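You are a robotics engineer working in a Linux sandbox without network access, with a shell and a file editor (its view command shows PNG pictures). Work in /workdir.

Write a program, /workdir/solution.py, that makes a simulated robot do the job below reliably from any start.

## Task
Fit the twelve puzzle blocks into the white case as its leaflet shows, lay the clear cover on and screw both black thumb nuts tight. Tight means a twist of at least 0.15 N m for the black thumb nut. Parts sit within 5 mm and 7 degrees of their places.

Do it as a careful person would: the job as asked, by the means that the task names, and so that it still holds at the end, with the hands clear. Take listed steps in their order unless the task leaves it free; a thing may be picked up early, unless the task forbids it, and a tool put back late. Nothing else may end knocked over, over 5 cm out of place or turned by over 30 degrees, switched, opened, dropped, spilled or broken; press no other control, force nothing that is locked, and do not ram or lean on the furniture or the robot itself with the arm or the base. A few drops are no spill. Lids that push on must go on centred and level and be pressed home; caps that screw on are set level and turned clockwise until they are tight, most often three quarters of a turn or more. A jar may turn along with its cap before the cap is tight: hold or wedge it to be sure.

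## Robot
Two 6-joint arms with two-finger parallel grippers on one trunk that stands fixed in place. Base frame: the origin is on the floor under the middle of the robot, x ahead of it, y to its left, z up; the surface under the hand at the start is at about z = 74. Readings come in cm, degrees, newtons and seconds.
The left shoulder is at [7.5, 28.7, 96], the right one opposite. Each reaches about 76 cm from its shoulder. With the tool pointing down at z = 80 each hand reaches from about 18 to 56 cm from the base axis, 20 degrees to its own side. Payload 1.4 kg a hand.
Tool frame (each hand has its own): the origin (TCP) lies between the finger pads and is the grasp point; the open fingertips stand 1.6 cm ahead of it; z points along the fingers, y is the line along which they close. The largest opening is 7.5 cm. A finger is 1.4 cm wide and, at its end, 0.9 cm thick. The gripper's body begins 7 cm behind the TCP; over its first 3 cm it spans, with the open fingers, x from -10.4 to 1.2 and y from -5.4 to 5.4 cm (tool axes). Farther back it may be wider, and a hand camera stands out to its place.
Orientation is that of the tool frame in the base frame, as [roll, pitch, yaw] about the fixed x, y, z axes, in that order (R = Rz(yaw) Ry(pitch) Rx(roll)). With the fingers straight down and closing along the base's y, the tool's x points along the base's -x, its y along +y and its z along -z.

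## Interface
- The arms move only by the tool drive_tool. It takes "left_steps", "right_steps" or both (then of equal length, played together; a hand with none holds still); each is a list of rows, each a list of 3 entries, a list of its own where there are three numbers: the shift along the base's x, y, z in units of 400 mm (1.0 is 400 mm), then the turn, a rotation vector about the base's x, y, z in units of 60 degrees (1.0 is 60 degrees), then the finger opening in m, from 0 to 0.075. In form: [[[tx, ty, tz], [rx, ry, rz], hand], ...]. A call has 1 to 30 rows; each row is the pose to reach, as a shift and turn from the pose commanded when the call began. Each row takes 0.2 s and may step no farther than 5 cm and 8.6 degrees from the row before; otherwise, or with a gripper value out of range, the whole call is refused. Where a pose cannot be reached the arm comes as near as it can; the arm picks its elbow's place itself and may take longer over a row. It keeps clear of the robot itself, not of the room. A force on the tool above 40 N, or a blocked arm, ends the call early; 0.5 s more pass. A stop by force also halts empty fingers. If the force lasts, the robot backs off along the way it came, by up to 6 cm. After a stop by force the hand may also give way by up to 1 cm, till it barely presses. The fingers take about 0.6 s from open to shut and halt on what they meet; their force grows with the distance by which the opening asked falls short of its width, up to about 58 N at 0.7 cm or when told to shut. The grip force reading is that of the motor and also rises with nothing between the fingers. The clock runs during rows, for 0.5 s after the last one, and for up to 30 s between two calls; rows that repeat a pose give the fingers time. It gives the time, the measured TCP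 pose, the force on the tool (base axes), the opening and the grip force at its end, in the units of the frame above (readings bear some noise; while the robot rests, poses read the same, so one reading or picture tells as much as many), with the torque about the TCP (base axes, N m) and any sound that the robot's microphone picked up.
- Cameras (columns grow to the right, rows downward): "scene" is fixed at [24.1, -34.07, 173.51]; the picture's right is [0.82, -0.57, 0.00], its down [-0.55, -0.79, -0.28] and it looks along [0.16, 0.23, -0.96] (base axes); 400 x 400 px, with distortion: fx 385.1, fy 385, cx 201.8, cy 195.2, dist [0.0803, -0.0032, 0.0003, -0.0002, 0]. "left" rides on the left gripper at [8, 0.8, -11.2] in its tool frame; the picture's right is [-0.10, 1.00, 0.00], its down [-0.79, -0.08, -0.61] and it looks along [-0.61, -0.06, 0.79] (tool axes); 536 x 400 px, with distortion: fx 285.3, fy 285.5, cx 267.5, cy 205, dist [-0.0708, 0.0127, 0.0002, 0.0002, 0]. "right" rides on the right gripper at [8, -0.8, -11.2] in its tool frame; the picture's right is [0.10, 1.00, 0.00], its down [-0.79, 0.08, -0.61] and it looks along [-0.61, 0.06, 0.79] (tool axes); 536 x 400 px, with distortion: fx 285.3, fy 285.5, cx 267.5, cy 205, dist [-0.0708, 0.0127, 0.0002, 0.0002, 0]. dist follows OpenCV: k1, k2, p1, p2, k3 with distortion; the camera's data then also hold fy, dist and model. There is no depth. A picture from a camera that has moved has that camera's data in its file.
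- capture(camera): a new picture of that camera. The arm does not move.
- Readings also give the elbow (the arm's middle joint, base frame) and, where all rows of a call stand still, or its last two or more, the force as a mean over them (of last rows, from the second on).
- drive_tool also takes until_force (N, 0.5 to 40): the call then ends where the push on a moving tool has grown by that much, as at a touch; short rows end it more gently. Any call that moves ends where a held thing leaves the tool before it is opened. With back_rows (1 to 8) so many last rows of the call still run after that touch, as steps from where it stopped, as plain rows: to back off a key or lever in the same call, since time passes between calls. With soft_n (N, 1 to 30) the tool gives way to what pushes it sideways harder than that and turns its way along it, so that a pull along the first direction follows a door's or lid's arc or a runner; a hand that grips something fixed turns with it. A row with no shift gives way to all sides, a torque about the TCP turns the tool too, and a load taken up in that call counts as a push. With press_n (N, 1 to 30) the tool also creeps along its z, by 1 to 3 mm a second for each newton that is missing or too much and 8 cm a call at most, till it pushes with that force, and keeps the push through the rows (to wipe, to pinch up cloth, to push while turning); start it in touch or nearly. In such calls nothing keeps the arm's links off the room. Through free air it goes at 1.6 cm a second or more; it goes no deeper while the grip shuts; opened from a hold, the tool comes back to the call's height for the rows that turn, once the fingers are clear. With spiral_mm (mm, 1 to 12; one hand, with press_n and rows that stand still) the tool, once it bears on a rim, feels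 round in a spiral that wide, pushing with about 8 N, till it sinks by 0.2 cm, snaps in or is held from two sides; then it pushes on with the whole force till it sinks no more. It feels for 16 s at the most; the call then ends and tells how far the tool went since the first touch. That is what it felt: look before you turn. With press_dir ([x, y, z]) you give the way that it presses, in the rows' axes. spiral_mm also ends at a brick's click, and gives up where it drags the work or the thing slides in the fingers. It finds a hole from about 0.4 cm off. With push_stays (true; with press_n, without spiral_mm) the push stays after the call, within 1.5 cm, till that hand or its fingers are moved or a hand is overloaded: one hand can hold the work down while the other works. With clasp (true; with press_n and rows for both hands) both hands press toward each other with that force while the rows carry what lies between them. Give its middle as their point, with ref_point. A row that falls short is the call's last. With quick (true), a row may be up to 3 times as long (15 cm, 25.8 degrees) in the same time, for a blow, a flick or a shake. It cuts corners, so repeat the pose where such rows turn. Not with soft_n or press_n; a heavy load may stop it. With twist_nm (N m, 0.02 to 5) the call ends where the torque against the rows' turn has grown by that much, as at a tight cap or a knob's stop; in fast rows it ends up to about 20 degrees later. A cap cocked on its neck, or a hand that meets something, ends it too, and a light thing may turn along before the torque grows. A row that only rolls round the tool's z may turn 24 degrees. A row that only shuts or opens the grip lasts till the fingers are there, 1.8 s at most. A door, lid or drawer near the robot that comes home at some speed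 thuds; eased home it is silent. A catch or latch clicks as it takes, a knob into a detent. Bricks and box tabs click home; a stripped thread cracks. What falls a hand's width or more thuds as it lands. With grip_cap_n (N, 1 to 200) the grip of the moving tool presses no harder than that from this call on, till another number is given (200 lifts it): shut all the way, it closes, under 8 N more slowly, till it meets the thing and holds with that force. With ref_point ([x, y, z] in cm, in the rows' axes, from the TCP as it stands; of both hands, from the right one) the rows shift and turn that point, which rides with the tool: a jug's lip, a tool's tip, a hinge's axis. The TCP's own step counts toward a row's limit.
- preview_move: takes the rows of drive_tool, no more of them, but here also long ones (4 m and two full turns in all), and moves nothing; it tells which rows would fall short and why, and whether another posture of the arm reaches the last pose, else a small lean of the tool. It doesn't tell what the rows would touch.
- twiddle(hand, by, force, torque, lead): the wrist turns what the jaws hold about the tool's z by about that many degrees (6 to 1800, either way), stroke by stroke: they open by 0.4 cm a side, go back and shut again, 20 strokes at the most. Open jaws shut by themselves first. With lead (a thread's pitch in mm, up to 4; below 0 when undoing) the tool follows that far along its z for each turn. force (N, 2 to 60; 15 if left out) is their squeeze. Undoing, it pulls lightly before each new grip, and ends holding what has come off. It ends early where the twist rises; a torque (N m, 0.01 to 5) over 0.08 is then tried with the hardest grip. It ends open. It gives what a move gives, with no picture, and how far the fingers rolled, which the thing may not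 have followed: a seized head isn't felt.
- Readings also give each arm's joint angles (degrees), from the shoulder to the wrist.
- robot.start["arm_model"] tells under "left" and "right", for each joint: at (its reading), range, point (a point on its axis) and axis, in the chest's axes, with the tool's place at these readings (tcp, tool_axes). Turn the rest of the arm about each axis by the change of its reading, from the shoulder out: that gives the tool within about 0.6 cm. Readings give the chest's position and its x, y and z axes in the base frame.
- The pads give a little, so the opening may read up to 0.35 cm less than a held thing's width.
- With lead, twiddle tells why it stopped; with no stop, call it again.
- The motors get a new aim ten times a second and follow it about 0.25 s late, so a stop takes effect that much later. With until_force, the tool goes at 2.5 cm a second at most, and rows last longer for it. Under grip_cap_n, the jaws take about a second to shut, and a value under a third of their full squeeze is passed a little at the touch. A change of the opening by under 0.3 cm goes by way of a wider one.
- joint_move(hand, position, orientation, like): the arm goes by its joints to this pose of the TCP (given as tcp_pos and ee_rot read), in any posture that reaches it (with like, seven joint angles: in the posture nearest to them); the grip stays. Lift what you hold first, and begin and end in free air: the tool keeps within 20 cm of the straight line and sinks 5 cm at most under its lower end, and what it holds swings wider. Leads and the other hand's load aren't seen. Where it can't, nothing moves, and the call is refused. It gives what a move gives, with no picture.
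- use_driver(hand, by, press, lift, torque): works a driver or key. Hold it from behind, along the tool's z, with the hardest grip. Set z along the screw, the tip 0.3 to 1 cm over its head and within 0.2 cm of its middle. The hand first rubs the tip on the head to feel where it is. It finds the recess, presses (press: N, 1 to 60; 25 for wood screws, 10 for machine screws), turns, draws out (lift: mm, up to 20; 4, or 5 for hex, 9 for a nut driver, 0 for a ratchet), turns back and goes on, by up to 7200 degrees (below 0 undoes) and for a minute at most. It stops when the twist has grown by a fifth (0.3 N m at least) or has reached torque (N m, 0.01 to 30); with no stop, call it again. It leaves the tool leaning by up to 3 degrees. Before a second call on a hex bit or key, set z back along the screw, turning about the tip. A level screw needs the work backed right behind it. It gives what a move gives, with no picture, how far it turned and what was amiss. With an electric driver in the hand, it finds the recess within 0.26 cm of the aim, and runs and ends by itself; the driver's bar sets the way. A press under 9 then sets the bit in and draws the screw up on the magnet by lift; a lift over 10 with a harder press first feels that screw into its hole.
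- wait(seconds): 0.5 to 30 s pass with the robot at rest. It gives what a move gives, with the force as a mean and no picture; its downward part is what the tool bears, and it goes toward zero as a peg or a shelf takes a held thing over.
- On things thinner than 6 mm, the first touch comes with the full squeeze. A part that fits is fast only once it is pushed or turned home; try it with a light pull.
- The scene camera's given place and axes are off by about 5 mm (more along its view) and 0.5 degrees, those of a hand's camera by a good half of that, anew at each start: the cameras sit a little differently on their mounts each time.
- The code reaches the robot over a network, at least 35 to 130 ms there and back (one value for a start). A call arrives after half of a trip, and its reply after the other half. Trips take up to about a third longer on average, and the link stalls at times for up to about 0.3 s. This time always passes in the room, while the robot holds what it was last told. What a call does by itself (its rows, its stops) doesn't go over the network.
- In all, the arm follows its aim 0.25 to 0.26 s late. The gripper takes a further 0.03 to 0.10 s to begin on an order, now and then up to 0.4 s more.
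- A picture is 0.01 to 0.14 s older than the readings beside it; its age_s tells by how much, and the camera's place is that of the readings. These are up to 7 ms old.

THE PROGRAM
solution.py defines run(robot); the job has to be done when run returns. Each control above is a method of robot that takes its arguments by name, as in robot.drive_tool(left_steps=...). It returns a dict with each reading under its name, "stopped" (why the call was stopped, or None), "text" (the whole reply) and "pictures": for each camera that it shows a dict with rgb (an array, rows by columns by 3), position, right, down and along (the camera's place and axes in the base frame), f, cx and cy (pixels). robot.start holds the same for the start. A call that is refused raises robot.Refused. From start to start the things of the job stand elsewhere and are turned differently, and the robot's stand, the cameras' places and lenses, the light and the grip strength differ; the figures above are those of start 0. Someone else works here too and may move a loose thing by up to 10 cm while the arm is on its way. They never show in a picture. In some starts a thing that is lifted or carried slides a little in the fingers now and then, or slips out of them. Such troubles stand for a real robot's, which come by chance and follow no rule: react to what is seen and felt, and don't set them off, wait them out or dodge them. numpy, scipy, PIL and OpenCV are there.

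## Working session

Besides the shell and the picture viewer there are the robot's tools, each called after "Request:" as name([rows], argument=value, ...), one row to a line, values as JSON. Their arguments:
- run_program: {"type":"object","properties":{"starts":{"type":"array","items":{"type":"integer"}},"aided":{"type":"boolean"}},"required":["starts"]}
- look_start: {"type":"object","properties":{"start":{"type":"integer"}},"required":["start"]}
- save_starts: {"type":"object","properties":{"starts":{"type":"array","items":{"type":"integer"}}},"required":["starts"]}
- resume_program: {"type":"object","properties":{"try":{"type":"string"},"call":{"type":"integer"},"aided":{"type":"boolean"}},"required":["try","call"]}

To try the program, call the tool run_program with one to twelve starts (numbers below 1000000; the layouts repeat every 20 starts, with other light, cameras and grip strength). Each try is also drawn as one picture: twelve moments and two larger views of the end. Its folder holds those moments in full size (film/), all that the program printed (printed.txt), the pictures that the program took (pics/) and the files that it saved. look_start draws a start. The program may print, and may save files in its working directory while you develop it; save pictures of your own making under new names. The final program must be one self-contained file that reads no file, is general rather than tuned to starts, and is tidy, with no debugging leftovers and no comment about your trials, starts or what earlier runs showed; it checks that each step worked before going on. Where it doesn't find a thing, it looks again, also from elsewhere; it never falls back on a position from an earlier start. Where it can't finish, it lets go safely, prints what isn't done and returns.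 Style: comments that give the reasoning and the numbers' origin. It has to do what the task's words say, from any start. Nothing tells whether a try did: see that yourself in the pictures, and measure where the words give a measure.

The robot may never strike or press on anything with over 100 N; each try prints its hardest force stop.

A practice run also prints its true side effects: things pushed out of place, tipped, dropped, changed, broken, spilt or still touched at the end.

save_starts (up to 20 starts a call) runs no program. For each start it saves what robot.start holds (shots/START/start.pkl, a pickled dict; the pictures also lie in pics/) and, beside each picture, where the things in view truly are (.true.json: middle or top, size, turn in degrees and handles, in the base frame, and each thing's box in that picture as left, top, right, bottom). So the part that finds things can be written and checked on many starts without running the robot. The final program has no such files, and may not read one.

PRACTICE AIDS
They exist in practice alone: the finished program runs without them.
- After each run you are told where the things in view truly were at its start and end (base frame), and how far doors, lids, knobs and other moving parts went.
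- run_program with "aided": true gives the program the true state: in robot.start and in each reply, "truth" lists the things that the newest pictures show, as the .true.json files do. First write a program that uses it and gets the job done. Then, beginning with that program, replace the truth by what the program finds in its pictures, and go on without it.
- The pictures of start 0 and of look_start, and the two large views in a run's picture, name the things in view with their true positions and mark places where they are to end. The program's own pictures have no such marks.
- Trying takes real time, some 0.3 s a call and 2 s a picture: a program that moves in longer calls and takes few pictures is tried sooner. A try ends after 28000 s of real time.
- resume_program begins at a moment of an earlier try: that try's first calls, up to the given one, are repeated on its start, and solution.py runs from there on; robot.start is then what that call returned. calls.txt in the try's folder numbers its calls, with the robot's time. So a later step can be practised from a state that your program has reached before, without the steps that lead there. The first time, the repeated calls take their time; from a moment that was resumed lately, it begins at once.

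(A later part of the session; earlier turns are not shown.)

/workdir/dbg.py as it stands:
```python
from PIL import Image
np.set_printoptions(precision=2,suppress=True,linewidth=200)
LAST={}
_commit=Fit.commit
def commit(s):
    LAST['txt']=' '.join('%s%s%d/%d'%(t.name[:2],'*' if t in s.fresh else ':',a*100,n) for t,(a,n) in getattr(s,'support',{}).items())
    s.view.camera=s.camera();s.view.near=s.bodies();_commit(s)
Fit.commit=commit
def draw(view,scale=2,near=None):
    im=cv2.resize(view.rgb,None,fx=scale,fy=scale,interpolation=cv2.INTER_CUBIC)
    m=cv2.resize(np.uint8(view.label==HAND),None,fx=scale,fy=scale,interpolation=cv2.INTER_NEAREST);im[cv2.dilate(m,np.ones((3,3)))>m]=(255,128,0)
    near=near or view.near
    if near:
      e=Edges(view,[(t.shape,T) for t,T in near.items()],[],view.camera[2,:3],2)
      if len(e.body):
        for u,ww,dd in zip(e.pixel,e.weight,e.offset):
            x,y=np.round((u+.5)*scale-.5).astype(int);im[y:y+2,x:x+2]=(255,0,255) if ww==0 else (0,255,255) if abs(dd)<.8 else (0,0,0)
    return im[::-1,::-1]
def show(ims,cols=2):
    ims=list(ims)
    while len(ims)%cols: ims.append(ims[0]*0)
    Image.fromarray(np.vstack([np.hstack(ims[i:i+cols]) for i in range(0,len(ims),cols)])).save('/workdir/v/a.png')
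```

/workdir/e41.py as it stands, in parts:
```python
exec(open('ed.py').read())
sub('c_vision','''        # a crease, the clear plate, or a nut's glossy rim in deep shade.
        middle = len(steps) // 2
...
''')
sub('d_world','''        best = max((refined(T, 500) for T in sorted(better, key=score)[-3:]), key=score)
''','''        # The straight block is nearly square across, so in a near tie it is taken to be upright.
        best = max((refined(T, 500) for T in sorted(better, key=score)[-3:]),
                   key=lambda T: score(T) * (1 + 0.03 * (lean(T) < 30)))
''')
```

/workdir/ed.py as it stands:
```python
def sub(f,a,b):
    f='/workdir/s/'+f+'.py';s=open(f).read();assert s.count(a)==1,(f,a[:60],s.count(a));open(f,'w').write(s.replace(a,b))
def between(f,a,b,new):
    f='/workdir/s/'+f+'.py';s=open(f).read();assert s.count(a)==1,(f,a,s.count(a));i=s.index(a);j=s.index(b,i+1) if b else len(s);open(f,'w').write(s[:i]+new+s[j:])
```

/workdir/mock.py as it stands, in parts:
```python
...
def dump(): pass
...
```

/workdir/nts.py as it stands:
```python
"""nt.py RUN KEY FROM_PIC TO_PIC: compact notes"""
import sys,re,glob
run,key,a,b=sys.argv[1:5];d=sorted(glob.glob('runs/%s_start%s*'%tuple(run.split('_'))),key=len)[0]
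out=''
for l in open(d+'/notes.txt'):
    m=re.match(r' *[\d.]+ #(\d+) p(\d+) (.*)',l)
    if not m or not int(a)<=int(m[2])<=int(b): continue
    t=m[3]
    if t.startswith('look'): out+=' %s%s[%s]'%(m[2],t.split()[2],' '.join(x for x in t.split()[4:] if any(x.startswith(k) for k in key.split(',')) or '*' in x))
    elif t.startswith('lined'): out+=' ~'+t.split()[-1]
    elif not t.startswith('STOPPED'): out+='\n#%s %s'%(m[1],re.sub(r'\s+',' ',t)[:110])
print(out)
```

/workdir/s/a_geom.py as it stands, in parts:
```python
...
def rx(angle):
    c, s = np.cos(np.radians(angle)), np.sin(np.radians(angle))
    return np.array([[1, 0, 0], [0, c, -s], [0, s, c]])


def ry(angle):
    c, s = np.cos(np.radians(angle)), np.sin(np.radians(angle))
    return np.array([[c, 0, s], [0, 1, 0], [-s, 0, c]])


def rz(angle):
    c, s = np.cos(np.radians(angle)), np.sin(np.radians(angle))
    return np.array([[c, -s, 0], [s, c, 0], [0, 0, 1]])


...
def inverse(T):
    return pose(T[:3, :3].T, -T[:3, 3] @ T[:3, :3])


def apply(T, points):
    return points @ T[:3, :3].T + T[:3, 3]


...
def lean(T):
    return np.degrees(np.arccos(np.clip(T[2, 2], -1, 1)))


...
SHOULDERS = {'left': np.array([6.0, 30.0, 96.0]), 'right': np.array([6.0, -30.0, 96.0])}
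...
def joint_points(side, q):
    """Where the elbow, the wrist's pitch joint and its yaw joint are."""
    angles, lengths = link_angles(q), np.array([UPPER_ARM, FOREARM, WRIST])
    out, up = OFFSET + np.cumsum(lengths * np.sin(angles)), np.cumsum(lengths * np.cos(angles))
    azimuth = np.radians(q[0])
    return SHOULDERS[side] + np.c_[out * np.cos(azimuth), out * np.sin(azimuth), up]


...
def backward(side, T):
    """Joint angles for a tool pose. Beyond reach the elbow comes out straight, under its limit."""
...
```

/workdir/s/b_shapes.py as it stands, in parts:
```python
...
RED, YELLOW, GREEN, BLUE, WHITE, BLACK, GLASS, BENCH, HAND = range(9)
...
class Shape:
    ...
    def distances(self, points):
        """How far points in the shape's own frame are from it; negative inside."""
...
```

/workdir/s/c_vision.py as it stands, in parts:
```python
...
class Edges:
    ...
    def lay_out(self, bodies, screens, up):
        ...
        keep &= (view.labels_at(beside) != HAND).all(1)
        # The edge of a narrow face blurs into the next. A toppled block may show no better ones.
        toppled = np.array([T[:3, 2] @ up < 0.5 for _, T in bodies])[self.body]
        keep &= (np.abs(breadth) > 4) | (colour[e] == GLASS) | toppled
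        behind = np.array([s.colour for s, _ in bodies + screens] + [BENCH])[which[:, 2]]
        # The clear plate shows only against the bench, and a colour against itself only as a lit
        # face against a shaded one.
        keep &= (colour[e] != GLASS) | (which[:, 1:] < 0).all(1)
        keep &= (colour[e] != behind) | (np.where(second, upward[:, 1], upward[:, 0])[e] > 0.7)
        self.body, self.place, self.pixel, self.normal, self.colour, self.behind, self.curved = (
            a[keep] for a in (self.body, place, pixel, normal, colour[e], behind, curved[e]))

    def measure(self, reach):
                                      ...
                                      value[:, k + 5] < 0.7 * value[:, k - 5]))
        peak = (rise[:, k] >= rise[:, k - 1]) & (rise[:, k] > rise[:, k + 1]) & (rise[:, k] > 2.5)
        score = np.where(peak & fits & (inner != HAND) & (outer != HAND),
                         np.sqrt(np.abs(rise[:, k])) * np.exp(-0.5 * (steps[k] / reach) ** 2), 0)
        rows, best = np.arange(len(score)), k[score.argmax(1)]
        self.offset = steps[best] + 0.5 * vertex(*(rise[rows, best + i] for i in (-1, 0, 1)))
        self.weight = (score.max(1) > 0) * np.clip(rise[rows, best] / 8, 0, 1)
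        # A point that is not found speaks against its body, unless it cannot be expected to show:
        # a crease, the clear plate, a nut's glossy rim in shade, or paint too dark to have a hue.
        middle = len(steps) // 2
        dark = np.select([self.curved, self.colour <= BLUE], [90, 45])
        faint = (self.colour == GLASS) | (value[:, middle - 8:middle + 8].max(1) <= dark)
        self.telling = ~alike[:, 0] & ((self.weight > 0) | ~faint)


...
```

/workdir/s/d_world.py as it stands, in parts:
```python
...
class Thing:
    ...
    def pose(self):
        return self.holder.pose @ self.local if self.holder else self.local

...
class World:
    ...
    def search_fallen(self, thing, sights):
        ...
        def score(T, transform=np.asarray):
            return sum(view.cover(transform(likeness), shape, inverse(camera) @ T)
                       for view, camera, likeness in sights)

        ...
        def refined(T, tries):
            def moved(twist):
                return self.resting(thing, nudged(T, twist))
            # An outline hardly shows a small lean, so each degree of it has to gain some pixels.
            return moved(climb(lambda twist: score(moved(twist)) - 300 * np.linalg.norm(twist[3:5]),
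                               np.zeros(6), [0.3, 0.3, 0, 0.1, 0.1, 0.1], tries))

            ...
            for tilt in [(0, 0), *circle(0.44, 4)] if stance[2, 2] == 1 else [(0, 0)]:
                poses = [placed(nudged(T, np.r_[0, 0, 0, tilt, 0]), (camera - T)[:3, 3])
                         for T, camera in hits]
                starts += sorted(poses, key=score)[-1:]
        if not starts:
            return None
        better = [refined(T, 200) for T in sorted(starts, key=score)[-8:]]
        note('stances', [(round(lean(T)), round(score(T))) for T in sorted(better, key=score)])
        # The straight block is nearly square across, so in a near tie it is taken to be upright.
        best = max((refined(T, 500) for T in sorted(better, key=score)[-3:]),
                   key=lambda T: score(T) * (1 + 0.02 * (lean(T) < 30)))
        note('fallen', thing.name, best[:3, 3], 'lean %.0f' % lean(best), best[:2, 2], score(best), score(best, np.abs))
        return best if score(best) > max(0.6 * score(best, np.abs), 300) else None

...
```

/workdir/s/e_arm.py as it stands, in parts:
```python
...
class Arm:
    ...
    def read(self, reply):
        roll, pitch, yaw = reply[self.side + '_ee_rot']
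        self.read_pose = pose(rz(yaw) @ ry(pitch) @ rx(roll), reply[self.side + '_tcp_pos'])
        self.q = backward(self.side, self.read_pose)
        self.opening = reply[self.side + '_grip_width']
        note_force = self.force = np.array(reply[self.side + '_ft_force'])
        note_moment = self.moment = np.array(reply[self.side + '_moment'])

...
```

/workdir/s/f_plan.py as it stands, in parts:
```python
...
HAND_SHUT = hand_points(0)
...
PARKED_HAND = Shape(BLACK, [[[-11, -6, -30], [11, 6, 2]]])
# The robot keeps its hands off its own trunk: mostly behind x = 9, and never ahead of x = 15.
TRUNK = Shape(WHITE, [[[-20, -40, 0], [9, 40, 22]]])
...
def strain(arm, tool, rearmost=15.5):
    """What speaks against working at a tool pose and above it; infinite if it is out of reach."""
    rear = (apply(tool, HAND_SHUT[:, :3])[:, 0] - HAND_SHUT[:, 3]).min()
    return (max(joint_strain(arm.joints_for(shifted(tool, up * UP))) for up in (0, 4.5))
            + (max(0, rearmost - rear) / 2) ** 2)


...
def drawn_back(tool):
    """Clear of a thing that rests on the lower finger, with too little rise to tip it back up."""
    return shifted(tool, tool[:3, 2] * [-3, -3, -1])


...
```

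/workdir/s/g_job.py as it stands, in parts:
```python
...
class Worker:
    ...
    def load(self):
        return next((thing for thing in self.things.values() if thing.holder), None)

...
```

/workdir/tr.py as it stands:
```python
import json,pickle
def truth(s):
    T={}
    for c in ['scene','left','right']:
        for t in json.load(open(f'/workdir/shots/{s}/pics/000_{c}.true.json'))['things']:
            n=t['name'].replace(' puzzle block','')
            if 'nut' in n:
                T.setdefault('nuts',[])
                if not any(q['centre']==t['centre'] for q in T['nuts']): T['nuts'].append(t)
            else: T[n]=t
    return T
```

```bash
cd /workdir; export OMP_NUM_THREADS=1; cat > e42.py <<'EOF'
exec(open('ed.py').read())
sub('d_world','''        # The straight block is nearly square across, so in a near tie it is taken to be upright.
        best = max((refined(T, 500) for T in sorted(better, key=score)[-3:]),
                   key=lambda T: score(T) * (1 + 0.02 * (lean(T) < 30)))
''','''        best = max((refined(T, 500) for T in sorted(better, key=score)[-3:]), key=score)
        # A pose that the edges bear out is finer than an outline can tell, so it wins a near tie.
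        if thing.sure and score(thing.local) > 0.96 * score(best):
            best = thing.local
''')
sub('c_vision','''        keep &= (colour[e] != behind) | (np.where(second, upward[:, 1], upward[:, 0])[e] > 0.7)
        self.body, self.place, self.pixel, self.normal, self.colour, self.behind, self.curved = (
            a[keep] for a in (self.body, place, pixel, normal, colour[e], behind, curved[e]))
''','''        lit = np.where(second, upward[:, 1], upward[:, 0])[e] > 0.7
        keep &= (colour[e] != behind) | lit
        self.body, self.place, self.pixel, self.normal, self.colour, self.behind, self.curved = (
            a[keep] for a in (self.body, place, pixel, normal, colour[e], behind, curved[e]))
        self.grazed = ((colour[e] <= BLUE) & ~lit & (np.abs(breadth) < 8))[keep]
''')
sub('c_vision','''        # a crease, the clear plate, a nut's glossy rim in shade, or paint too dark to have a hue.
''','''        # a crease, the clear plate, a nut's glossy rim in shade, or paint that has no hue because
        # it is too dark or, seen at a grazing angle, mirrors its surroundings.
''')
sub('c_vision','''        faint = (self.colour == GLASS) | (value''','''        faint = (self.colour == GLASS) | self.grazed | (value''')
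EOF
python3 e42.py; cat > t46.py <<'EOF'
exec(open('lg.py').read())
np.set_printoptions(precision=1,suppress=True,linewidth=200)
rows=[]
for d in sorted(sum([glob.glob('runs/'+p) for p in sys.argv[1:]],[])):
    if not os.path.exists(d+'/log.pkl'): continue
    log=pickle.load(open(d+'/log.pkl','rb'))
    for c in log:
        if c['kind']!='call' or c['name']!='drive_tool': continue
        t=c['o'].get('text','');side='left' if 'left_steps' in c['kw'] else 'right';o=c['o']
        def P(side):
            roll,pitch,yaw=o[side+'_ee_rot'];return pose(rz(yaw)@ry(pitch)@rx(roll),o[side+'_tcp_pos'])
        T=P(side);q=backward(side,T);other='left' if side=='right' else 'right'
        hp=apply(T,HAND_SHUT[:,:3]);own=(np.linalg.norm((hp-SHOULDERS[side])[:,:2],axis=1)-HAND_SHUT[:,3]).min()
        O=P(other);el,pi,ya=joint_points(side,q);pts=np.vstack([hp,np.linspace(el,pi,5),ya]);need=np.r_[HAND_SHUT[:,3],[5.]*6]
        oth=(PARKED_HAND.distances(apply(inverse(O),pts))-need).min()
        rows.append((d[5:],c['n'],side,'body' if "robot's body" in t else 'other' if 'other arm' in t else 'ok',own,oth,(hp[:,0]-HAND_SHUT[:,3]).min(),q,T[:3,3]))
pickle.dump(rows,open('rows.pkl','wb'))
def pr(r): print(r[0],r[1],r[2],r[3],'own %.1f other %.1f rear %.1f'%r[4:7],r[7],r[8])
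print('bad');[pr(r) for r in rows if r[3]!='ok']
def some(key,n):
    seen=set()
    for r in sorted([r for r in rows if r[3]=='ok'],key=key):
        if (r[0],r[1]//25) in seen: continue
        seen.add((r[0],r[1]//25));pr(r)
        if len(seen)==n: break
print('own');some(lambda r:r[4],10);print('other');some(lambda r:r[5],12);print('elbow');some(lambda r:-r[7][2],8)
EOF
python3 t46.py '027*' '030*' '032*'
```

```text
bad
027_start78 294 left body own 30.9 other 19.6 rear 13.5 [-59.5  33.7 103.4  25.9 -16.6 -49.1] [28.7 -5.5 80. ]
027_start78 299 left body own 31.0 other 19.6 rear 13.4 [-59.6  33.9 103.2  26.3 -16.8 -49.4] [28.6 -5.4 79.9]
027_start78 304 left body own 31.0 other 19.6 rear 13.5 [-59.5  34.1 103.   26.4 -16.8 -49.4] [28.7 -5.4 79.9]
027_start78 309 left body own 30.9 other 19.8 rear 13.6 [-59.3  34.  103.3  26.1 -16.4 -48.9] [28.8 -5.3 79.8]
030_start86 291 right body own 12.4 other 38.8 rear 15.4 [-20.5   0.2 154.   24.1  -0.7  92.4] [ 25.4 -32.3  79. ]
030_start90 277 left body own 31.9 other 21.0 rear 14.9 [-55.6  31.4 109.7  22.5 -18.5 -63.2] [30.4 -2.8 79.3]
032_start106 214 right other own 30.0 other 2.9 rear 20.5 [ 61.2  45.   79.6  52.4  -3.8 -22.2] [26.4  6.  81.4]
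032_start106 325 right body own 12.4 other 38.7 rear 15.5 [-21.   -5.2 151.   33.4  -1.6  89. ] [ 25.1 -32.1  81.5]
032_start126 196 right other own 29.6 other 3.2 rear 20.2 [ 61.1  45.3  79.3  53.2  -2.6 -16.3] [26.3  5.7 81.4]
032_start126 312 right body own 12.5 other 38.7 rear 15.5 [-20.6   2.5 154.6  21.6  -1.6  91.4] [ 25.4 -32.1  78.3]
032_start126 313 right body own 12.5 other 38.7 rear 15.5 [-20.6   2.5 154.6  21.6  -1.6  91.4] [ 25.4 -32.1  78.3]
own
032_start107 288 left ok own 5.1 other 52.4 rear 11.0 [  5.3 -14.6 120.1  74.5   1.4  -4. ] [22.2 30.8 96.8]
032_start107 187 left ok own 5.2 other 52.8 rear 11.1 [  5.3 -14.6 120.1  74.1   1.4  -3.8] [22.3 30.8 96.7]
030_start87 145 left ok own 5.3 other 52.8 rear 11.2 [  4.8 -14.4 119.9  74.2   1.4  -3.7] [22.4 30.7 96.8]
032_start107 749 left ok own 5.3 other 52.6 rear 11.2 [  5.1 -14.2 119.8  74.2   1.3  -5.4] [22.4 30.7 96.7]
030_start87 199 left ok own 5.3 other 52.8 rear 11.2 [  4.5 -14.2 119.9  74.    1.5  -4.8] [22.4 30.5 96.7]
032_start107 130 left ok own 5.3 other 52.6 rear 11.2 [  5.  -14.3 119.9  74.1   1.5  -3.8] [22.4 30.7 96.7]
032_start107 365 left ok own 5.3 other 52.6 rear 11.2 [  5.  -14.1 119.6  74.5   1.5  -4.3] [22.4 30.7 96.8]
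030_start87 75 left ok own 5.3 other 52.9 rear 11.2 [  5.2 -14.3 119.8  74.    1.6  -3.6] [22.5 30.8 96.8]
030_start81 419 left ok own 5.4 other 51.9 rear 11.2 [  0.7 -13.7 120.   75.   -0.8  -1. ] [22.  30.3 96.6]
032_start107 449 left ok own 5.4 other 52.7 rear 11.3 [  5.4 -14.  119.2  74.8   1.7  -3.8] [22.4 30.8 97. ]
other
027_start69 339 right ok own 41.9 other 0.5 rear 15.4 [ 64.6  61.7  49.1  70.7   0.1 113.6] [24.4 18.1 81.3]
032_start126 438 right ok own 39.5 other 2.0 rear 23.9 [46.7 47.5 76.3 54.4 -2.7 88.4] [33.6  6.9 81.4]
030_start86 225 right ok own 30.4 other 2.0 rear 19.2 [ 63.3  46.8  76.9  54.   -3.1 -19.4] [25.2  7.1 81.2]
032_start106 449 right ok own 39.5 other 2.4 rear 24.1 [46.5 47.3 76.4 54.3 -2.7 88.1] [33.8  6.8 81.5]
030_start86 455 right ok own 39.6 other 2.5 rear 24.2 [46.3 48.  75.9 54.4 -2.8 87.5] [33.9  6.7 81.2]
030_start87 353 right ok own 45.0 other 2.8 rear 20.3 [ 63.7  62.2  47.7  67.1   1.9 -86.3] [33.2 13.9 81.8]
032_start107 471 right ok own 45.2 other 2.9 rear 20.3 [ 63.8  63.   45.9  68.2   1.9 -86.3] [33.2 14.1 81.9]
027_start79 325 right ok own 38.8 other 3.1 rear 28.1 [ 53.2  60.8  58.3  60.8   0.1 -52.2] [36.8  5.3 78.2]
032_start106 457 right ok own 39.5 other 3.3 rear 24.0 [46.6 49.7 78.1 50.7 -2.5 88.3] [33.7  6.7 79. ]
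027_start79 323 right ok own 38.7 other 3.5 rear 28.3 [ 52.7  57.8  56.5  65.7  -0.1 -52.7] [36.9  4.9 81.4]
030_start81 420 right ok own 42.1 other 4.0 rear 18.6 [55.7 52.8 65.9 57.7 -2.9 87.3] [29.1 13.2 81.7]
032_start107 475 right ok own 45.3 other 4.2 rear 20.2 [ 63.9  64.9  49.2  63.    1.5 -87. ] [33.1 14.3 78.8]
elbow
027_start48 45 left ok own 17.6 other 50.2 rear 23.1 [-13.   25.3 154.6 -50.2 -12.3  -9.8] [40.6 24.9 76.8]
032_start126 320 right ok own 12.2 other 36.5 rear 16.1 [ -8.6   6.9 153.   22.5   9.9 104.3] [ 25.2 -31.6  76.7]
030_start86 301 right ok own 12.4 other 36.8 rear 16.1 [ -9.1   7.5 152.8  22.3  10.1 103.8] [ 25.3 -31.8  76.6]
027_start69 59 left ok own 11.7 other 43.6 rear 17.2 [-21.5   9.3 152.8  16.1   1.9  55.1] [23.6 26.3 76.4]
032_start106 331 right ok own 12.3 other 36.7 rear 16.2 [ -8.7   7.4 152.6  22.8  10.  104.1] [ 25.2 -31.6  76.7]
030_start86 298 right ok own 12.5 other 36.6 rear 16.2 [ -8.9   3.7 151.7  26.8  10.3 103.7] [ 25.4 -31.8  78. ]
027_start78 362 left ok own 15.4 other 48.3 rear 19.4 [-12.1  12.2 150.1  14.6   0.6  95. ] [28.8 29.4 76.3]
032_start118 326 left ok own 15.6 other 48.3 rear 19.6 [-12.2  12.2 149.8  14.8   0.7  94.8] [29.  29.3 76.3]
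```

```bash
cd /workdir; export OMP_NUM_THREADS=1; python3 - <<'EOF'
import pickle,numpy as np
np.set_printoptions(precision=1,suppress=True,linewidth=200)
rows=pickle.load(open('rows.pkl','rb'));seen=set()
for r in sorted([r for r in rows if r[3]=='ok' and r[8][2]<83 and r[6]<17],key=lambda r:r[6]):
    if (r[0],r[1]//30) in seen: continue
    seen.add((r[0],r[1]//30));print(r[0],r[1],r[2],'rear %.1f'%r[6],r[7],r[8])
EOF
```

```text
027_start78 295 left rear 13.3 [-59.5  30.3 101.4  32.  -16.6 -49. ] [28.5 -5.1 82.8]
027_start78 300 left rear 13.3 [-59.6  30.6 100.9  32.6 -16.8 -49.4] [28.5 -5.1 82.8]
030_start86 318 right rear 14.3 [ 29.6  11.5 130.2  37.2  -2.2  25.3] [ 25.3 -16.2  82.3]
030_start90 278 left rear 14.8 [-55.5  27.6 107.7  28.9 -18.4 -63.2] [30.2 -2.5 82.2]
027_start69 341 right rear 15.2 [ 64.9  63.6  53.   65.2   0.2 114.6] [24.2 18.1 78. ]
032_start126 300 left rear 15.3 [-53.7  41.4  94.1  40.8  -0.2 -53.5] [26.8 -4.2 78.3]
032_start126 299 left rear 15.3 [-53.8  41.5  93.7  41.1  -0.3 -53.6] [26.8 -4.3 78.4]
030_start86 292 right rear 15.3 [-20.2  -7.  150.5  35.4  -0.7  92.6] [ 25.3 -32.2  82.1]
027_start69 276 left rear 15.7 [-44.4  26.8 110.9  39.8   2.4 -41.5] [26.8  4.6 81.5]
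030_start86 237 right rear 15.7 [ 28.8  19.2 129.3  30.1  -2.3  25.1] [ 26.8 -15.7  79.1]
030_start86 242 right rear 15.8 [ 28.5  17.5 127.8  34.7  -2.5  24.5] [ 26.6 -15.9  80.5]
032_start106 327 right rear 16.1 [ -8.5  -4.2 148.9  37.5   9.7 103.8] [ 25.2 -31.5  81.2]
032_start106 331 right rear 16.2 [ -8.7   7.4 152.6  22.8  10.  104.1] [ 25.2 -31.6  76.7]
032_start106 216 right rear 16.4 [ 54.3  50.1  74.   59.6 -13.3  60.5] [24.6  8.7 81.6]
030_start86 610 left rear 16.4 [-60.5  36.6 100.3  42.6   1.2  88.7] [28.7 -1.9 79.3]
032_start126 257 left rear 16.5 [-53.3  50.2  78.6  57.3   9.5 -54.2] [25.  -5.9 79.4]
027_start69 242 left rear 16.5 [-53.5  44.9  82.4  51.5   2.9 -50.4] [27.3 -5.8 80.7]
027_start69 235 left rear 16.6 [-53.5  45.7  83.6  48.5   2.8 -50.4] [27.4 -6.1 79.6]
032_start126 198 right rear 16.6 [ 54.1  50.6  73.3  59.5 -13.5  59.8] [24.8  8.9 81.6]
032_start106 611 left rear 16.6 [-59.8  36.8 100.5  42.8   1.4  86.8] [28.8 -1.3 79.1]
032_start106 299 left rear 16.9 [-52.9  50.7  77.8  57.4  10.6 -53.7] [25.2 -6.1 79.5]
032_start126 601 left rear 17.0 [-59.4  36.5 100.6  42.2   1.5  89.3] [29.3 -1.6 79.2]
```

```bash
cd /workdir; export OMP_NUM_THREADS=1; python3 nts.py 032_105 L,ca,F 76 112;  python3 nts.py 032_113 V,co 44 58; python3 nts.py 032_113 co,ca 170 190
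```

```text
 76l[ca:97/348]
#190 PLACED X True [ 0.82 -0.4 -0.15 -0.16 -0.57 0.32]
#190 POKE left [-5.6 -1.45 1.64] [-0. 0.98 -0. ] 77l[L:100/21 ca:95/308] 78l[L:100/18 ca:94/315] ~2.57 79l[L:100/17 ca:96/313] ~0.65
#198 short 2.70
#199 short 1.61
#200 short 0.31 80l[L:100/21 ca:92/311]
#203 MOVE L right w 1.5 yaw 0 tilt -12 None 81r[L:95/47 ca:96/100] 82r[L:100/40 ca:96/87] ~1.38
#209 down [ 1.18 -0.11 1.33]
#210 gripped 1.40 83r[L:100/11 ca:95/94] 84r[L:54/11 ca:98/193]
#215 TROUBLE the L or the case was lost from sight 85r[L*92/13 ca:98/193] 86r[L:100/12 ca:93/211] 87r[L:100/34 ca:99/187] 88r[L:100/48 F:95/48 ca:100/115] 89r[L:97/43 ca:99/305] 90r[L:100/47 F:100/40 ca:100/102]
#229 stances [(172, 4771), (76, 5038), (99, 5143), (81, 5244), (88, 5835), (20, 6206), (12, 6385), (2, 6829)]
#229 fallen L [ 44.32 -24.61 74.03] lean 2 [-0.03 0.01] 6829.0 7247.0
#229 MOVE L right w 6.3 yaw 90 tilt 0 None 91r[L:100/65 F:100/11 ca:100/159] 92r[L:100/76 ca:100/187] ~1.02
#234 down [ 0.98 0.18 -0.78]
#235 gripped 6.18 93r[L:100/65 F:100/17 ca:100/184] 94r[L:100/65 ca:98/269] 95r[L:100/65 ca:97/288] ~1.45 96r[L:100/65 ca:97/261] ~1.08 97r[L:100/65 ca:97/276] ~1.26 98r[L:100/65 ca:95/260] ~0.54 99r[L:100/65 ca:97/285]
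#249 in hand L lowest 9.4 [ 0.39 -0.11 10.01 0.09 0.11 -0.06] F [-0.7 -0.1 -0.7] 100r[L:100/63 ca:97/326]
#252 PLACED L True [-0.06 -0.46 0.02 0.1 -0.36 0.35]
#252 MOVE Z left w 3.1 yaw 90 tilt -12 None 101l[] 102l[] ~0.49
#258 down [ 1.08 -1.4 1.55]
#259 gripped 2.97 103l[] 104l[L:100/71 F:100/21 ca:99/361] 105l[L:100/80 ca:96/362] ~0.69 106l[L:100/100 ca:94/324]
#267 in hand Z lowest 0.0 [-0.64 0.15 -0.83 0.32 -0. 0.09] F [ 0.6 0.5 -0.2] 107l[L:100/80 ca:100/372]
#270 PLACED Z True [-0.49 -0.1 -0.12 0.67 -0.33 -1.26]
#270 MOVE F right w 4.7 yaw 90 tilt 0 None 108r[F:0/52 ca:100/27]
#274 TROUBLE the F is not where it was 109r[F:0/52 ca:96/28] 110r[L:100/25 F:0/47 ca:86/133] 111r[L:100/22 F*100/24 ca:99/116]
#279 MOVE F right w 4.7 yaw 90 tilt -12 None 112r[L:100/14 F:100/51 ca:98/127]
 44l[V:94/38 co:100/89] 45l[V:97/38 co:100/83] ~3.24 46l[V:97/38 co:100/87] ~1.62 47l[V:100/38 co:100/84] ~1.12 48l[V:100/38 co:100/70] ~2.18 49l[V:100/38 co:100/84] ~2.45
#121 TROUBLE the left hand could not be lined up 50l[V:97/38 co:100/95] 51l[V:91/36 co:100/92] 52l[V:100/57 co:100/93] 53l[V:100/51 co:100/109] 54l[V:100/41 co:100/59] 55l[V:95/46]
#136 stances [(101, 3594), (74, 4807), (111, 4974), (10, 6041), (12, 6055), (5, 6375), (1, 6464), (2, 6466)]
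#136 fallen V [39.22 35.88 74.02] lean 1 [-0.01 0.01] 6506.0 6950.0
#136 MOVE V left w 1.5 yaw 0 tilt 0 None 56l[V:100/55 co:100/30] 57l[V:100/57 co:100/29] ~1.74 58l[V:100/56 co:100/26] ~1.29
#143 down [ 0.1 -1.24 -1.87]
#144 gripped 1.37
 170l[ca:95/221 co:100/84] ~0.71 171l[ca:98/224 co:100/81]
#425 in hand W lowest 7.2 [-0.21 1.45 7.77 0.17 0.27 0.27] F [-0.9 0.1 -0.9] 172l[ca:99/209 co:100/98]
#428 PLACED W True [-0.18 0.87 -0.05 0.24 0.07 -0.08]
#428 MOVE cover left w 1.4 yaw 180 tilt -12 None 173l[ca:99/147 co:100/148] 174l[ca:100/154 co:99/150] ~2.01 175l[ca:100/149 co:100/150] ~0.57
#436 down [0.87 0.58 2.04]
#437 lower [ 0.86 0.3 -0.47]
#438 gripped 1.31 176l[ca:100/149 co:100/135]
#441 TROUBLE the left arm was stopped (stopped in row 24 (left hand): the held thing left the tool; the commanded p 177l[ca:83/299 co:36/38] 178l[ca:95/168 co:81/87] 179l[ca:98/188 co:100/76] 180l[ca:86/118 co:100/150]
#448 stances [(17, 3140), (17, 3140), (7, 3531), (7, 3531), (13, 3540), (13, 3540), (11, 3550), (11, 3550)]
#448 fallen cover [46.01 8.59 76.42] lean 12 [0.2 0.03] 3577.0 3693.0
#448 MOVE cover left w 1.4 yaw 0 tilt 12 None 181l[ca:99/204 co:100/83] 182l[ca:98/232 co:100/102] ~3.07 183l[ca:99/233 co:100/99] ~1.79 184l[ca:97/240 co:100/96] ~1.76
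#457 down [ 0.36 -0.84 -0.53]
#458 gripped 1.30 185l[ca:99/228 co:100/88] 186l[ca:92/127 co:100/134] 187l[ca:96/125 co:100/132] ~0.35 188l[ca:96/134 co:100/133]
#466 in hand cover lowest 0.0 [ 0.9 -0.85 0.06 -0.44 -0.06 0.02] F [ 0.8 -0.2 1. ] 189l[ca:93/130 co:100/126]
#469 PLACED cover True [-0.04 -1.24 -0.37 -0.31 0.06 -0. ]
#469 MOVE first nut left w 2.5 yaw 0 tilt 0 None 190l[ca:83/55]
```

```bash
cd /workdir; cat mock.py; grep -n "strain(" s/*.py
```

```text
"""Kinematic stand-in for the robot and the vision: only to check the logic."""
import sys,pickle,glob,time,traceback,io,contextlib
for f in sorted(glob.glob('/workdir/s/?_*.py')): exec(compile(open(f).read(),f,'exec'))
from tr import truth
from scipy.spatial.transform import Rotation
np.set_printoptions(precision=2,suppress=True,linewidth=200)
NAMES=dict(straight='I',squat='P',branched='Y',corner='V',elbow='L',cross='X',forked='F',zigzag='Z',arch='U',hammer='T',stair='W',stepped='N')
NOTES=[]
def note(*a): NOTES.append(' '.join(map(str,a)))
def dump(): pass
Job.twist_off=lambda *a:0
BENCH_AT=pickle.load(open('bench.pkl','rb'))
class Mock:
    class Refused(Exception): pass
    def __init__(s,n):
        s.start=pickle.load(open(f'shots/{n}/start.pkl','rb'));s.o={k:v for k,v in s.start.items() if k!='pictures'};s.cmd={};s.q={};s.t=0;s.pics=0;s.n=n;s.job=None
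        for side in 'left','right':
            r,p,y=s.o[side+'_ee_rot'];s.cmd[side]=pose(rz(y)@ry(p)@rx(r),s.o[side+'_tcp_pos']);s.q[side]=backward(side,s.cmd[side])
    def capture(s,camera): s.pics+=1;return dict(pictures=s.start['pictures'])
    def drive_tool(s,**k):
        side='left' if 'left_steps' in k else 'right';T0=last=s.cmd[side];rows=k[side+'_steps'];assert len(rows)<=30;stopped=None
        if 'twist_nm' in k and any(n.in_case and n.local[2,3]<76.95 and np.linalg.norm((n.local-T0)[:2,3])<3 for n in s.job.world.nuts): rows=rows[:1];stopped='torque grew'
        for a,b,g in rows:
            T=nudged(T0,np.r_[np.array(a)*40,np.radians(np.array(b)*60)]);assert distance(T,last)<=5 and angle_between(T,last)<=8.6 and 0<=g<=.075;last=T
            q=backward(side,T)
            if joint_margin(q)<-1: note('LIMIT',q)
        s.cmd[side]=T;T=shifted(T,.33*UP);s.t+=.55+.2*len(rows)
        if g==0 and s.job and any(n.in_case and distance(n.local,T)<4 for n in s.job.world.nuts):
            T[2,3]=max(T[2,3],max(n.local[2,3] for n in s.job.world.nuts if distance(n.local,T)<4)+2.25)
        s.o[side+'_ee_rot']=Rotation.from_matrix(T[:3,:3]).as_euler('xyz',degrees=True);s.o[side+'_tcp_pos']=T[:3,3]
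        s.o[side+'_grip_width']=g*100 if g>0 or not s.job or not s.job.grasp else s.job.grasp.width-.15;return dict(s.o,stopped=stopped,text='')
def make(n,T=None):
    r=Mock(n);job=r.job=Job(r);w=job.world;T=T or truth(n)
    f=lambda t,y=None:level(*t['centre'][:2],74,t['yaw'] if y is None else -90+wrap(t['yaw']+90,180))
    for m,k in NAMES.items(): w.things[k].local=f(T[m])
    w.case.local=f(T['puzzle case'],1);w.cover.local=f(T['window cover'],1)
    for m,t in zip(('first nut','second nut'),T['nuts']): w.things[m].local=f(t)
    for t in w.things.values(): t.sure=True
    x,y,yb=BENCH_AT[n];w.leaflet,w.bench=level(x,y,74),level(x,yb,74)
    for a in job.arms: a.slide(parking(a,w.bench),3)
    def look(arm):
        r.pics+=1
        for t in w.things.values(): t.sure=True
    job.look=look
    def examine(t): t.fallen=False;t.sure=True;t.flat=True
    job.examine=examine
    return r,job
def play(r,job):
    for name,step in job.steps():
        try:
            with contextlib.redirect_stdout(io.StringIO()): job.persist(step)
        except Trouble as e:
            note('FAIL',name.replace(' ','_'))
            if job.load: job.load.local=job.load.pose;job.load.holder=None
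            if name.startswith('fit'): b=job.things[name[-1]];b.local=job.case.local@b.shape.home;b.in_case=True
            elif 'cover' in name: b=job.world.cover;b.local=job.case.local@level(0,0,BOSS);b.in_case=True
def summary():
    o=[]
    for l in NOTES:
        if l.startswith('MOVE'): w=l.replace(' nut','').split();o.append(w[1][:2]+':'+w[2][0]+w[8]+{'None':'','aside':'A','drag':'D'}.get(w[9],'s'))
        elif l.startswith(('TROUBLE','FAIL','LIMIT','POKE')): o.append('['+l.replace('TROUBLE ','').replace('there is ','')+']')
        elif l.startswith('TURN'): w=l.split();o.append('turn:%s%d/%s'%(w[1][0],float(w[2])-float(w[3]),w[4]))
    return ' '.join(x for i,x in enumerate(o) if x not in o[max(0,i-1):i])
if __name__=='__main__':
  for n in map(int,sys.argv[1:]):
    r,job=make(n);t0=time.time();NOTES.clear();play(r,job)
    print(n,'cpu %.0f sim %.0f pics %d'%(time.time()-t0,r.t,r.pics),summary(),flush=True)
s/f_plan.py:211:def joint_strain(q):
s/f_plan.py:218:def strain(arm, tool, rearmost=15.5):
s/f_plan.py:221:    return (max(joint_strain(arm.joints_for(shifted(tool, up * UP))) for up in (0, 4.5))
s/f_plan.py:225:def least_strain(arm, tool):
s/f_plan.py:227:    return joint_strain(arm.joints_for(tool))
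s/f_plan.py:272:        return grasp.cost / 2 + least_strain(arm, T @ grasp.tool)
s/f_plan.py:280:        return (grasp.cost / 2 + strain(arm, tool) + (max(0, 0.7 - room) / 0.4) ** 2
s/f_plan.py:296:        return grasp.cost / 2 + strain(arm, tool) + 1.5 * height ** 2 + (max(grasp.tilt, 0) / 18) ** 2
s/f_plan.py:369:            return (least_strain(arm, tool) + off_centre ** 2 / 2 + ((180 - lean(tool)) / 35) ** 2
s/f_plan.py:383:            return (guess(arm, tool, way) + strain(arm, tool) / 2 + strain(arm, shifted(tool, way)) / 2
s/f_plan.py:396:            return (least_strain(arm, tool) + distance(tool, arm.pose) / 20
s/f_plan.py:404:            return guess(tool) + strain(arm, drawn_back(tool), 18) + 3 * max(0, 0.5 - room) ** 0.5
s/g_job.py:115:                if not hidden and strain(arm, tool) < 2 \
s/g_job.py:286:            return guess(arm, angles) + strain(arm, first) if room > 0.1 else np.inf
```

```bash
cd /workdir; export OMP_NUM_THREADS=1; (python3 mock.py 6 9 10 18 > v/m_old.txt) ; cat > e43.py <<'EOF'
exec(open('ed.py').read())
sub('f_plan','def strain(arm, tool, rearmost=15.5):','def strain(arm, tool, rearmost=16.7):')
sub('f_plan','''            + (max(0, rearmost - rear) / 2) ** 2)''','''            + max(0, rearmost - rear) ** 2)''')
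sub('f_plan','strain(arm, drawn_back(tool), 18)','strain(arm, drawn_back(tool))')
sub('f_plan','mostly behind x = 9, and never ahead of x = 15.','mostly behind x = 9, and never ahead of x = 16.')
sub('g_job','if not hidden and strain(arm, tool) < 2 ','if not hidden and strain(arm, tool, 14) < 2 ')
EOF
python3 e43.py; python3 mock.py 6 9 10 18 > v/m_new.txt; cat v/m_old.txt; echo; cat v/m_new.txt
```

```text
6 cpu 53 sim 770 pics 151 I:l0 P:l0 V:r-12 Y:r-12 X:l0 L:r0 Z:r0 F:r0 T:l-12 U:r0 N:r0 W:l52s W:l0 co:r0 fi:r0 turn:r160/0 se:l0 turn:l160/0
9 cpu 54 sim 791 pics 154 I:l0 P:l0 V:r0 Y:r0 X:l0 L:r22s L:r0 Z:l0 F:r-12 T:l0 U:r-12 N:r0 W:l12 co:r0 fi:l0 turn:r160/0 se:l0 turn:l160/0
10 cpu 69 sim 785 pics 153 I:l0 P:l0 V:r0 Y:r12 X:l0 L:r0 Z:l0 F:r0 T:l0 U:r0 N:r0 W:l-12 co:l12 fi:l0 turn:r160/0 se:l32s se:l0 turn:l160/0
18 cpu 37 sim 770 pics 148 I:l0 P:l0 V:r0 Y:r12 X:l0 L:r12 Z:l0 F:r0 T:l12 U:r0 N:r0 W:l0 co:r12 fi:l0 turn:r160/0 se:l-12 turn:l160/0

6 cpu 54 sim 770 pics 151 I:l0 P:l0 V:r-12 Y:r-12 X:l0 L:r0 Z:r0 F:r0 T:l-12 U:r0 N:r0 W:l52s W:l0 co:r0 fi:r0 turn:r160/0 se:l0 turn:l160/0
9 cpu 69 sim 780 pics 154 I:l0 P:l0 V:r0 Y:r0 X:l0 L:r22s L:r0 Z:l0 F:r-12 T:l0 U:r-12 N:r0 W:r-12 co:r0 fi:l0 turn:r160/0 se:l0 turn:l160/0
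10 cpu 73 sim 785 pics 153 I:l0 P:l0 V:r0 Y:r12 X:l0 L:r0 Z:l0 F:r0 T:l0 U:r0 N:r0 W:l-12 co:l12 fi:l0 turn:r160/0 se:l32s se:l0 turn:l160/0
18 cpu 40 sim 770 pics 148 I:l0 P:l0 V:r0 Y:r12 X:l0 L:r12 Z:l0 F:r0 T:l12 U:r0 N:r0 W:l0 co:r12 fi:l0 turn:r160/0 se:l-12 turn:l160/0
```

```bash
cd /workdir && ls && cp -r s s_bak13 && cat build.sh && ./build.sh && wc -l solution.py && awk 'length>110' solution.py; grep -nE "note|dump|DEV|open\(" solution.py; python3 -c "import ast;ast.parse(open('solution.py').read());print('ok')"; diff final_031.py solution.py
```

```text
__pycache__
an1.py
an10.py
an11.py
an12.py
an13.py
an14.py
an2.py
an3.py
an4.py
an5.py
an5b.py
an6.py
an7.py
an8.py
an9.py
bench.pkl
build.sh
dbg.py
dev.py
e41.py
e42.py
e43.py
ed.py
fin.py
final_031.py
fing.pkl
lg.py
mkstate.py
mock.py
mont.py
mt.py
nts.py
pics
rows.pkl
runs
s
s_bak0
s_bak1
s_bak10
s_bak11
s_bak12
s_bak2
s_bak3
s_bak4
s_bak5
s_bak6
s_bak7
s_bak8
s_bak9
shots
solution.py
src
start0
t1.py
t10.py
t11.py
t12.py
t13.py
t14.py
t15.py
t16.py
t17.py
t18.py
t19.py
t1b.py
t2.py
t20.py
t21.py
t22.py
t23.py
t24.py
t25.py
t26.py
t27.py
t28.py
t29.py
t3.py
t30.py
t31.py
t32.py
t33.py
t34.py
t35.py
t36.py
t37.py
t38.py
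t39.py
t3b.py
t4.py
t40.py
t41.py
t42.py
t43.py
t44.py
t45.py
t46.py
t5.py
t6.py
t7.py
t8.py
t9.py
tape.pkl
tr.py
v
x
#!/bin/bash
# build.sh [experiment.py...]: solution.py = parts + wrapper + experiments; without arguments the final file
cd /workdir
if [ -n "$1" ]; then cat s/?_*.py dev.py "$@" > solution.py
else cat s/?_*.py | grep -vE '^\s*(note\(|note_|dump\()' | sed -e :a -e '/^\n*$/{$d;N;ba' -e '}' > solution.py; fi
python3 -m py_compile solution.py && wc -l solution.py
2403 solution.py
2403 solution.py
ok
588c588,589
<         keep &= (colour[e] != behind) | (np.where(second, upward[:, 1], upward[:, 0])[e] > 0.7)
---
>         lit = np.where(second, upward[:, 1], upward[:, 0])[e] > 0.7
>         keep &= (colour[e] != behind) | lit
590a592
>         self.grazed = ((colour[e] <= BLUE) & ~lit & (np.abs(breadth) < 8))[keep]
627c629,630
<         # a crease, the clear plate, a nut's glossy rim in shade, or paint too dark to have a hue.
---
>         # a crease, the clear plate, a nut's glossy rim in shade, or paint that has no hue because
>         # it is too dark or, seen at a grazing angle, mirrors its surroundings.
630c633
<         faint = (self.colour == GLASS) | (value[:, middle - 8:middle + 8].max(1) <= dark)
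---
>         faint = (self.colour == GLASS) | self.grazed | (value[:, middle - 8:middle + 8].max(1) <= dark)
1049,1051c1052,1055
<         # The straight block is nearly square across, so in a near tie it is taken to be upright.
<         best = max((refined(T, 500) for T in sorted(better, key=score)[-3:]),
<                    key=lambda T: score(T) * (1 + 0.02 * (lean(T) < 30)))
---
>         best = max((refined(T, 500) for T in sorted(better, key=score)[-3:]), key=score)
>         # A pose that the edges bear out is finer than an outline can tell, so it wins a near tie.
>         if thing.sure and score(thing.local) > 0.96 * score(best):
>             best = thing.local
1437c1441
< # The robot keeps its hands off its own trunk: mostly behind x = 9, and never ahead of x = 15.
---
> # The robot keeps its hands off its own trunk: mostly behind x = 9, and never ahead of x = 16.
1627c1631
< def strain(arm, tool, rearmost=15.5):
---
> def strain(arm, tool, rearmost=16.7):
1631c1635
<             + (max(0, rearmost - rear) / 2) ** 2)
---
>             + max(0, rearmost - rear) ** 2)
1813c1817
<             return guess(tool) + strain(arm, drawn_back(tool), 18) + 3 * max(0, 0.5 - room) ** 0.5
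---
>             return guess(tool) + strain(arm, drawn_back(tool)) + 3 * max(0, 0.5 - room) ** 0.5
1953c1957
<                 if not hidden and strain(arm, tool) < 2 \
---
>                 if not hidden and strain(arm, tool, 14) < 2 \
```

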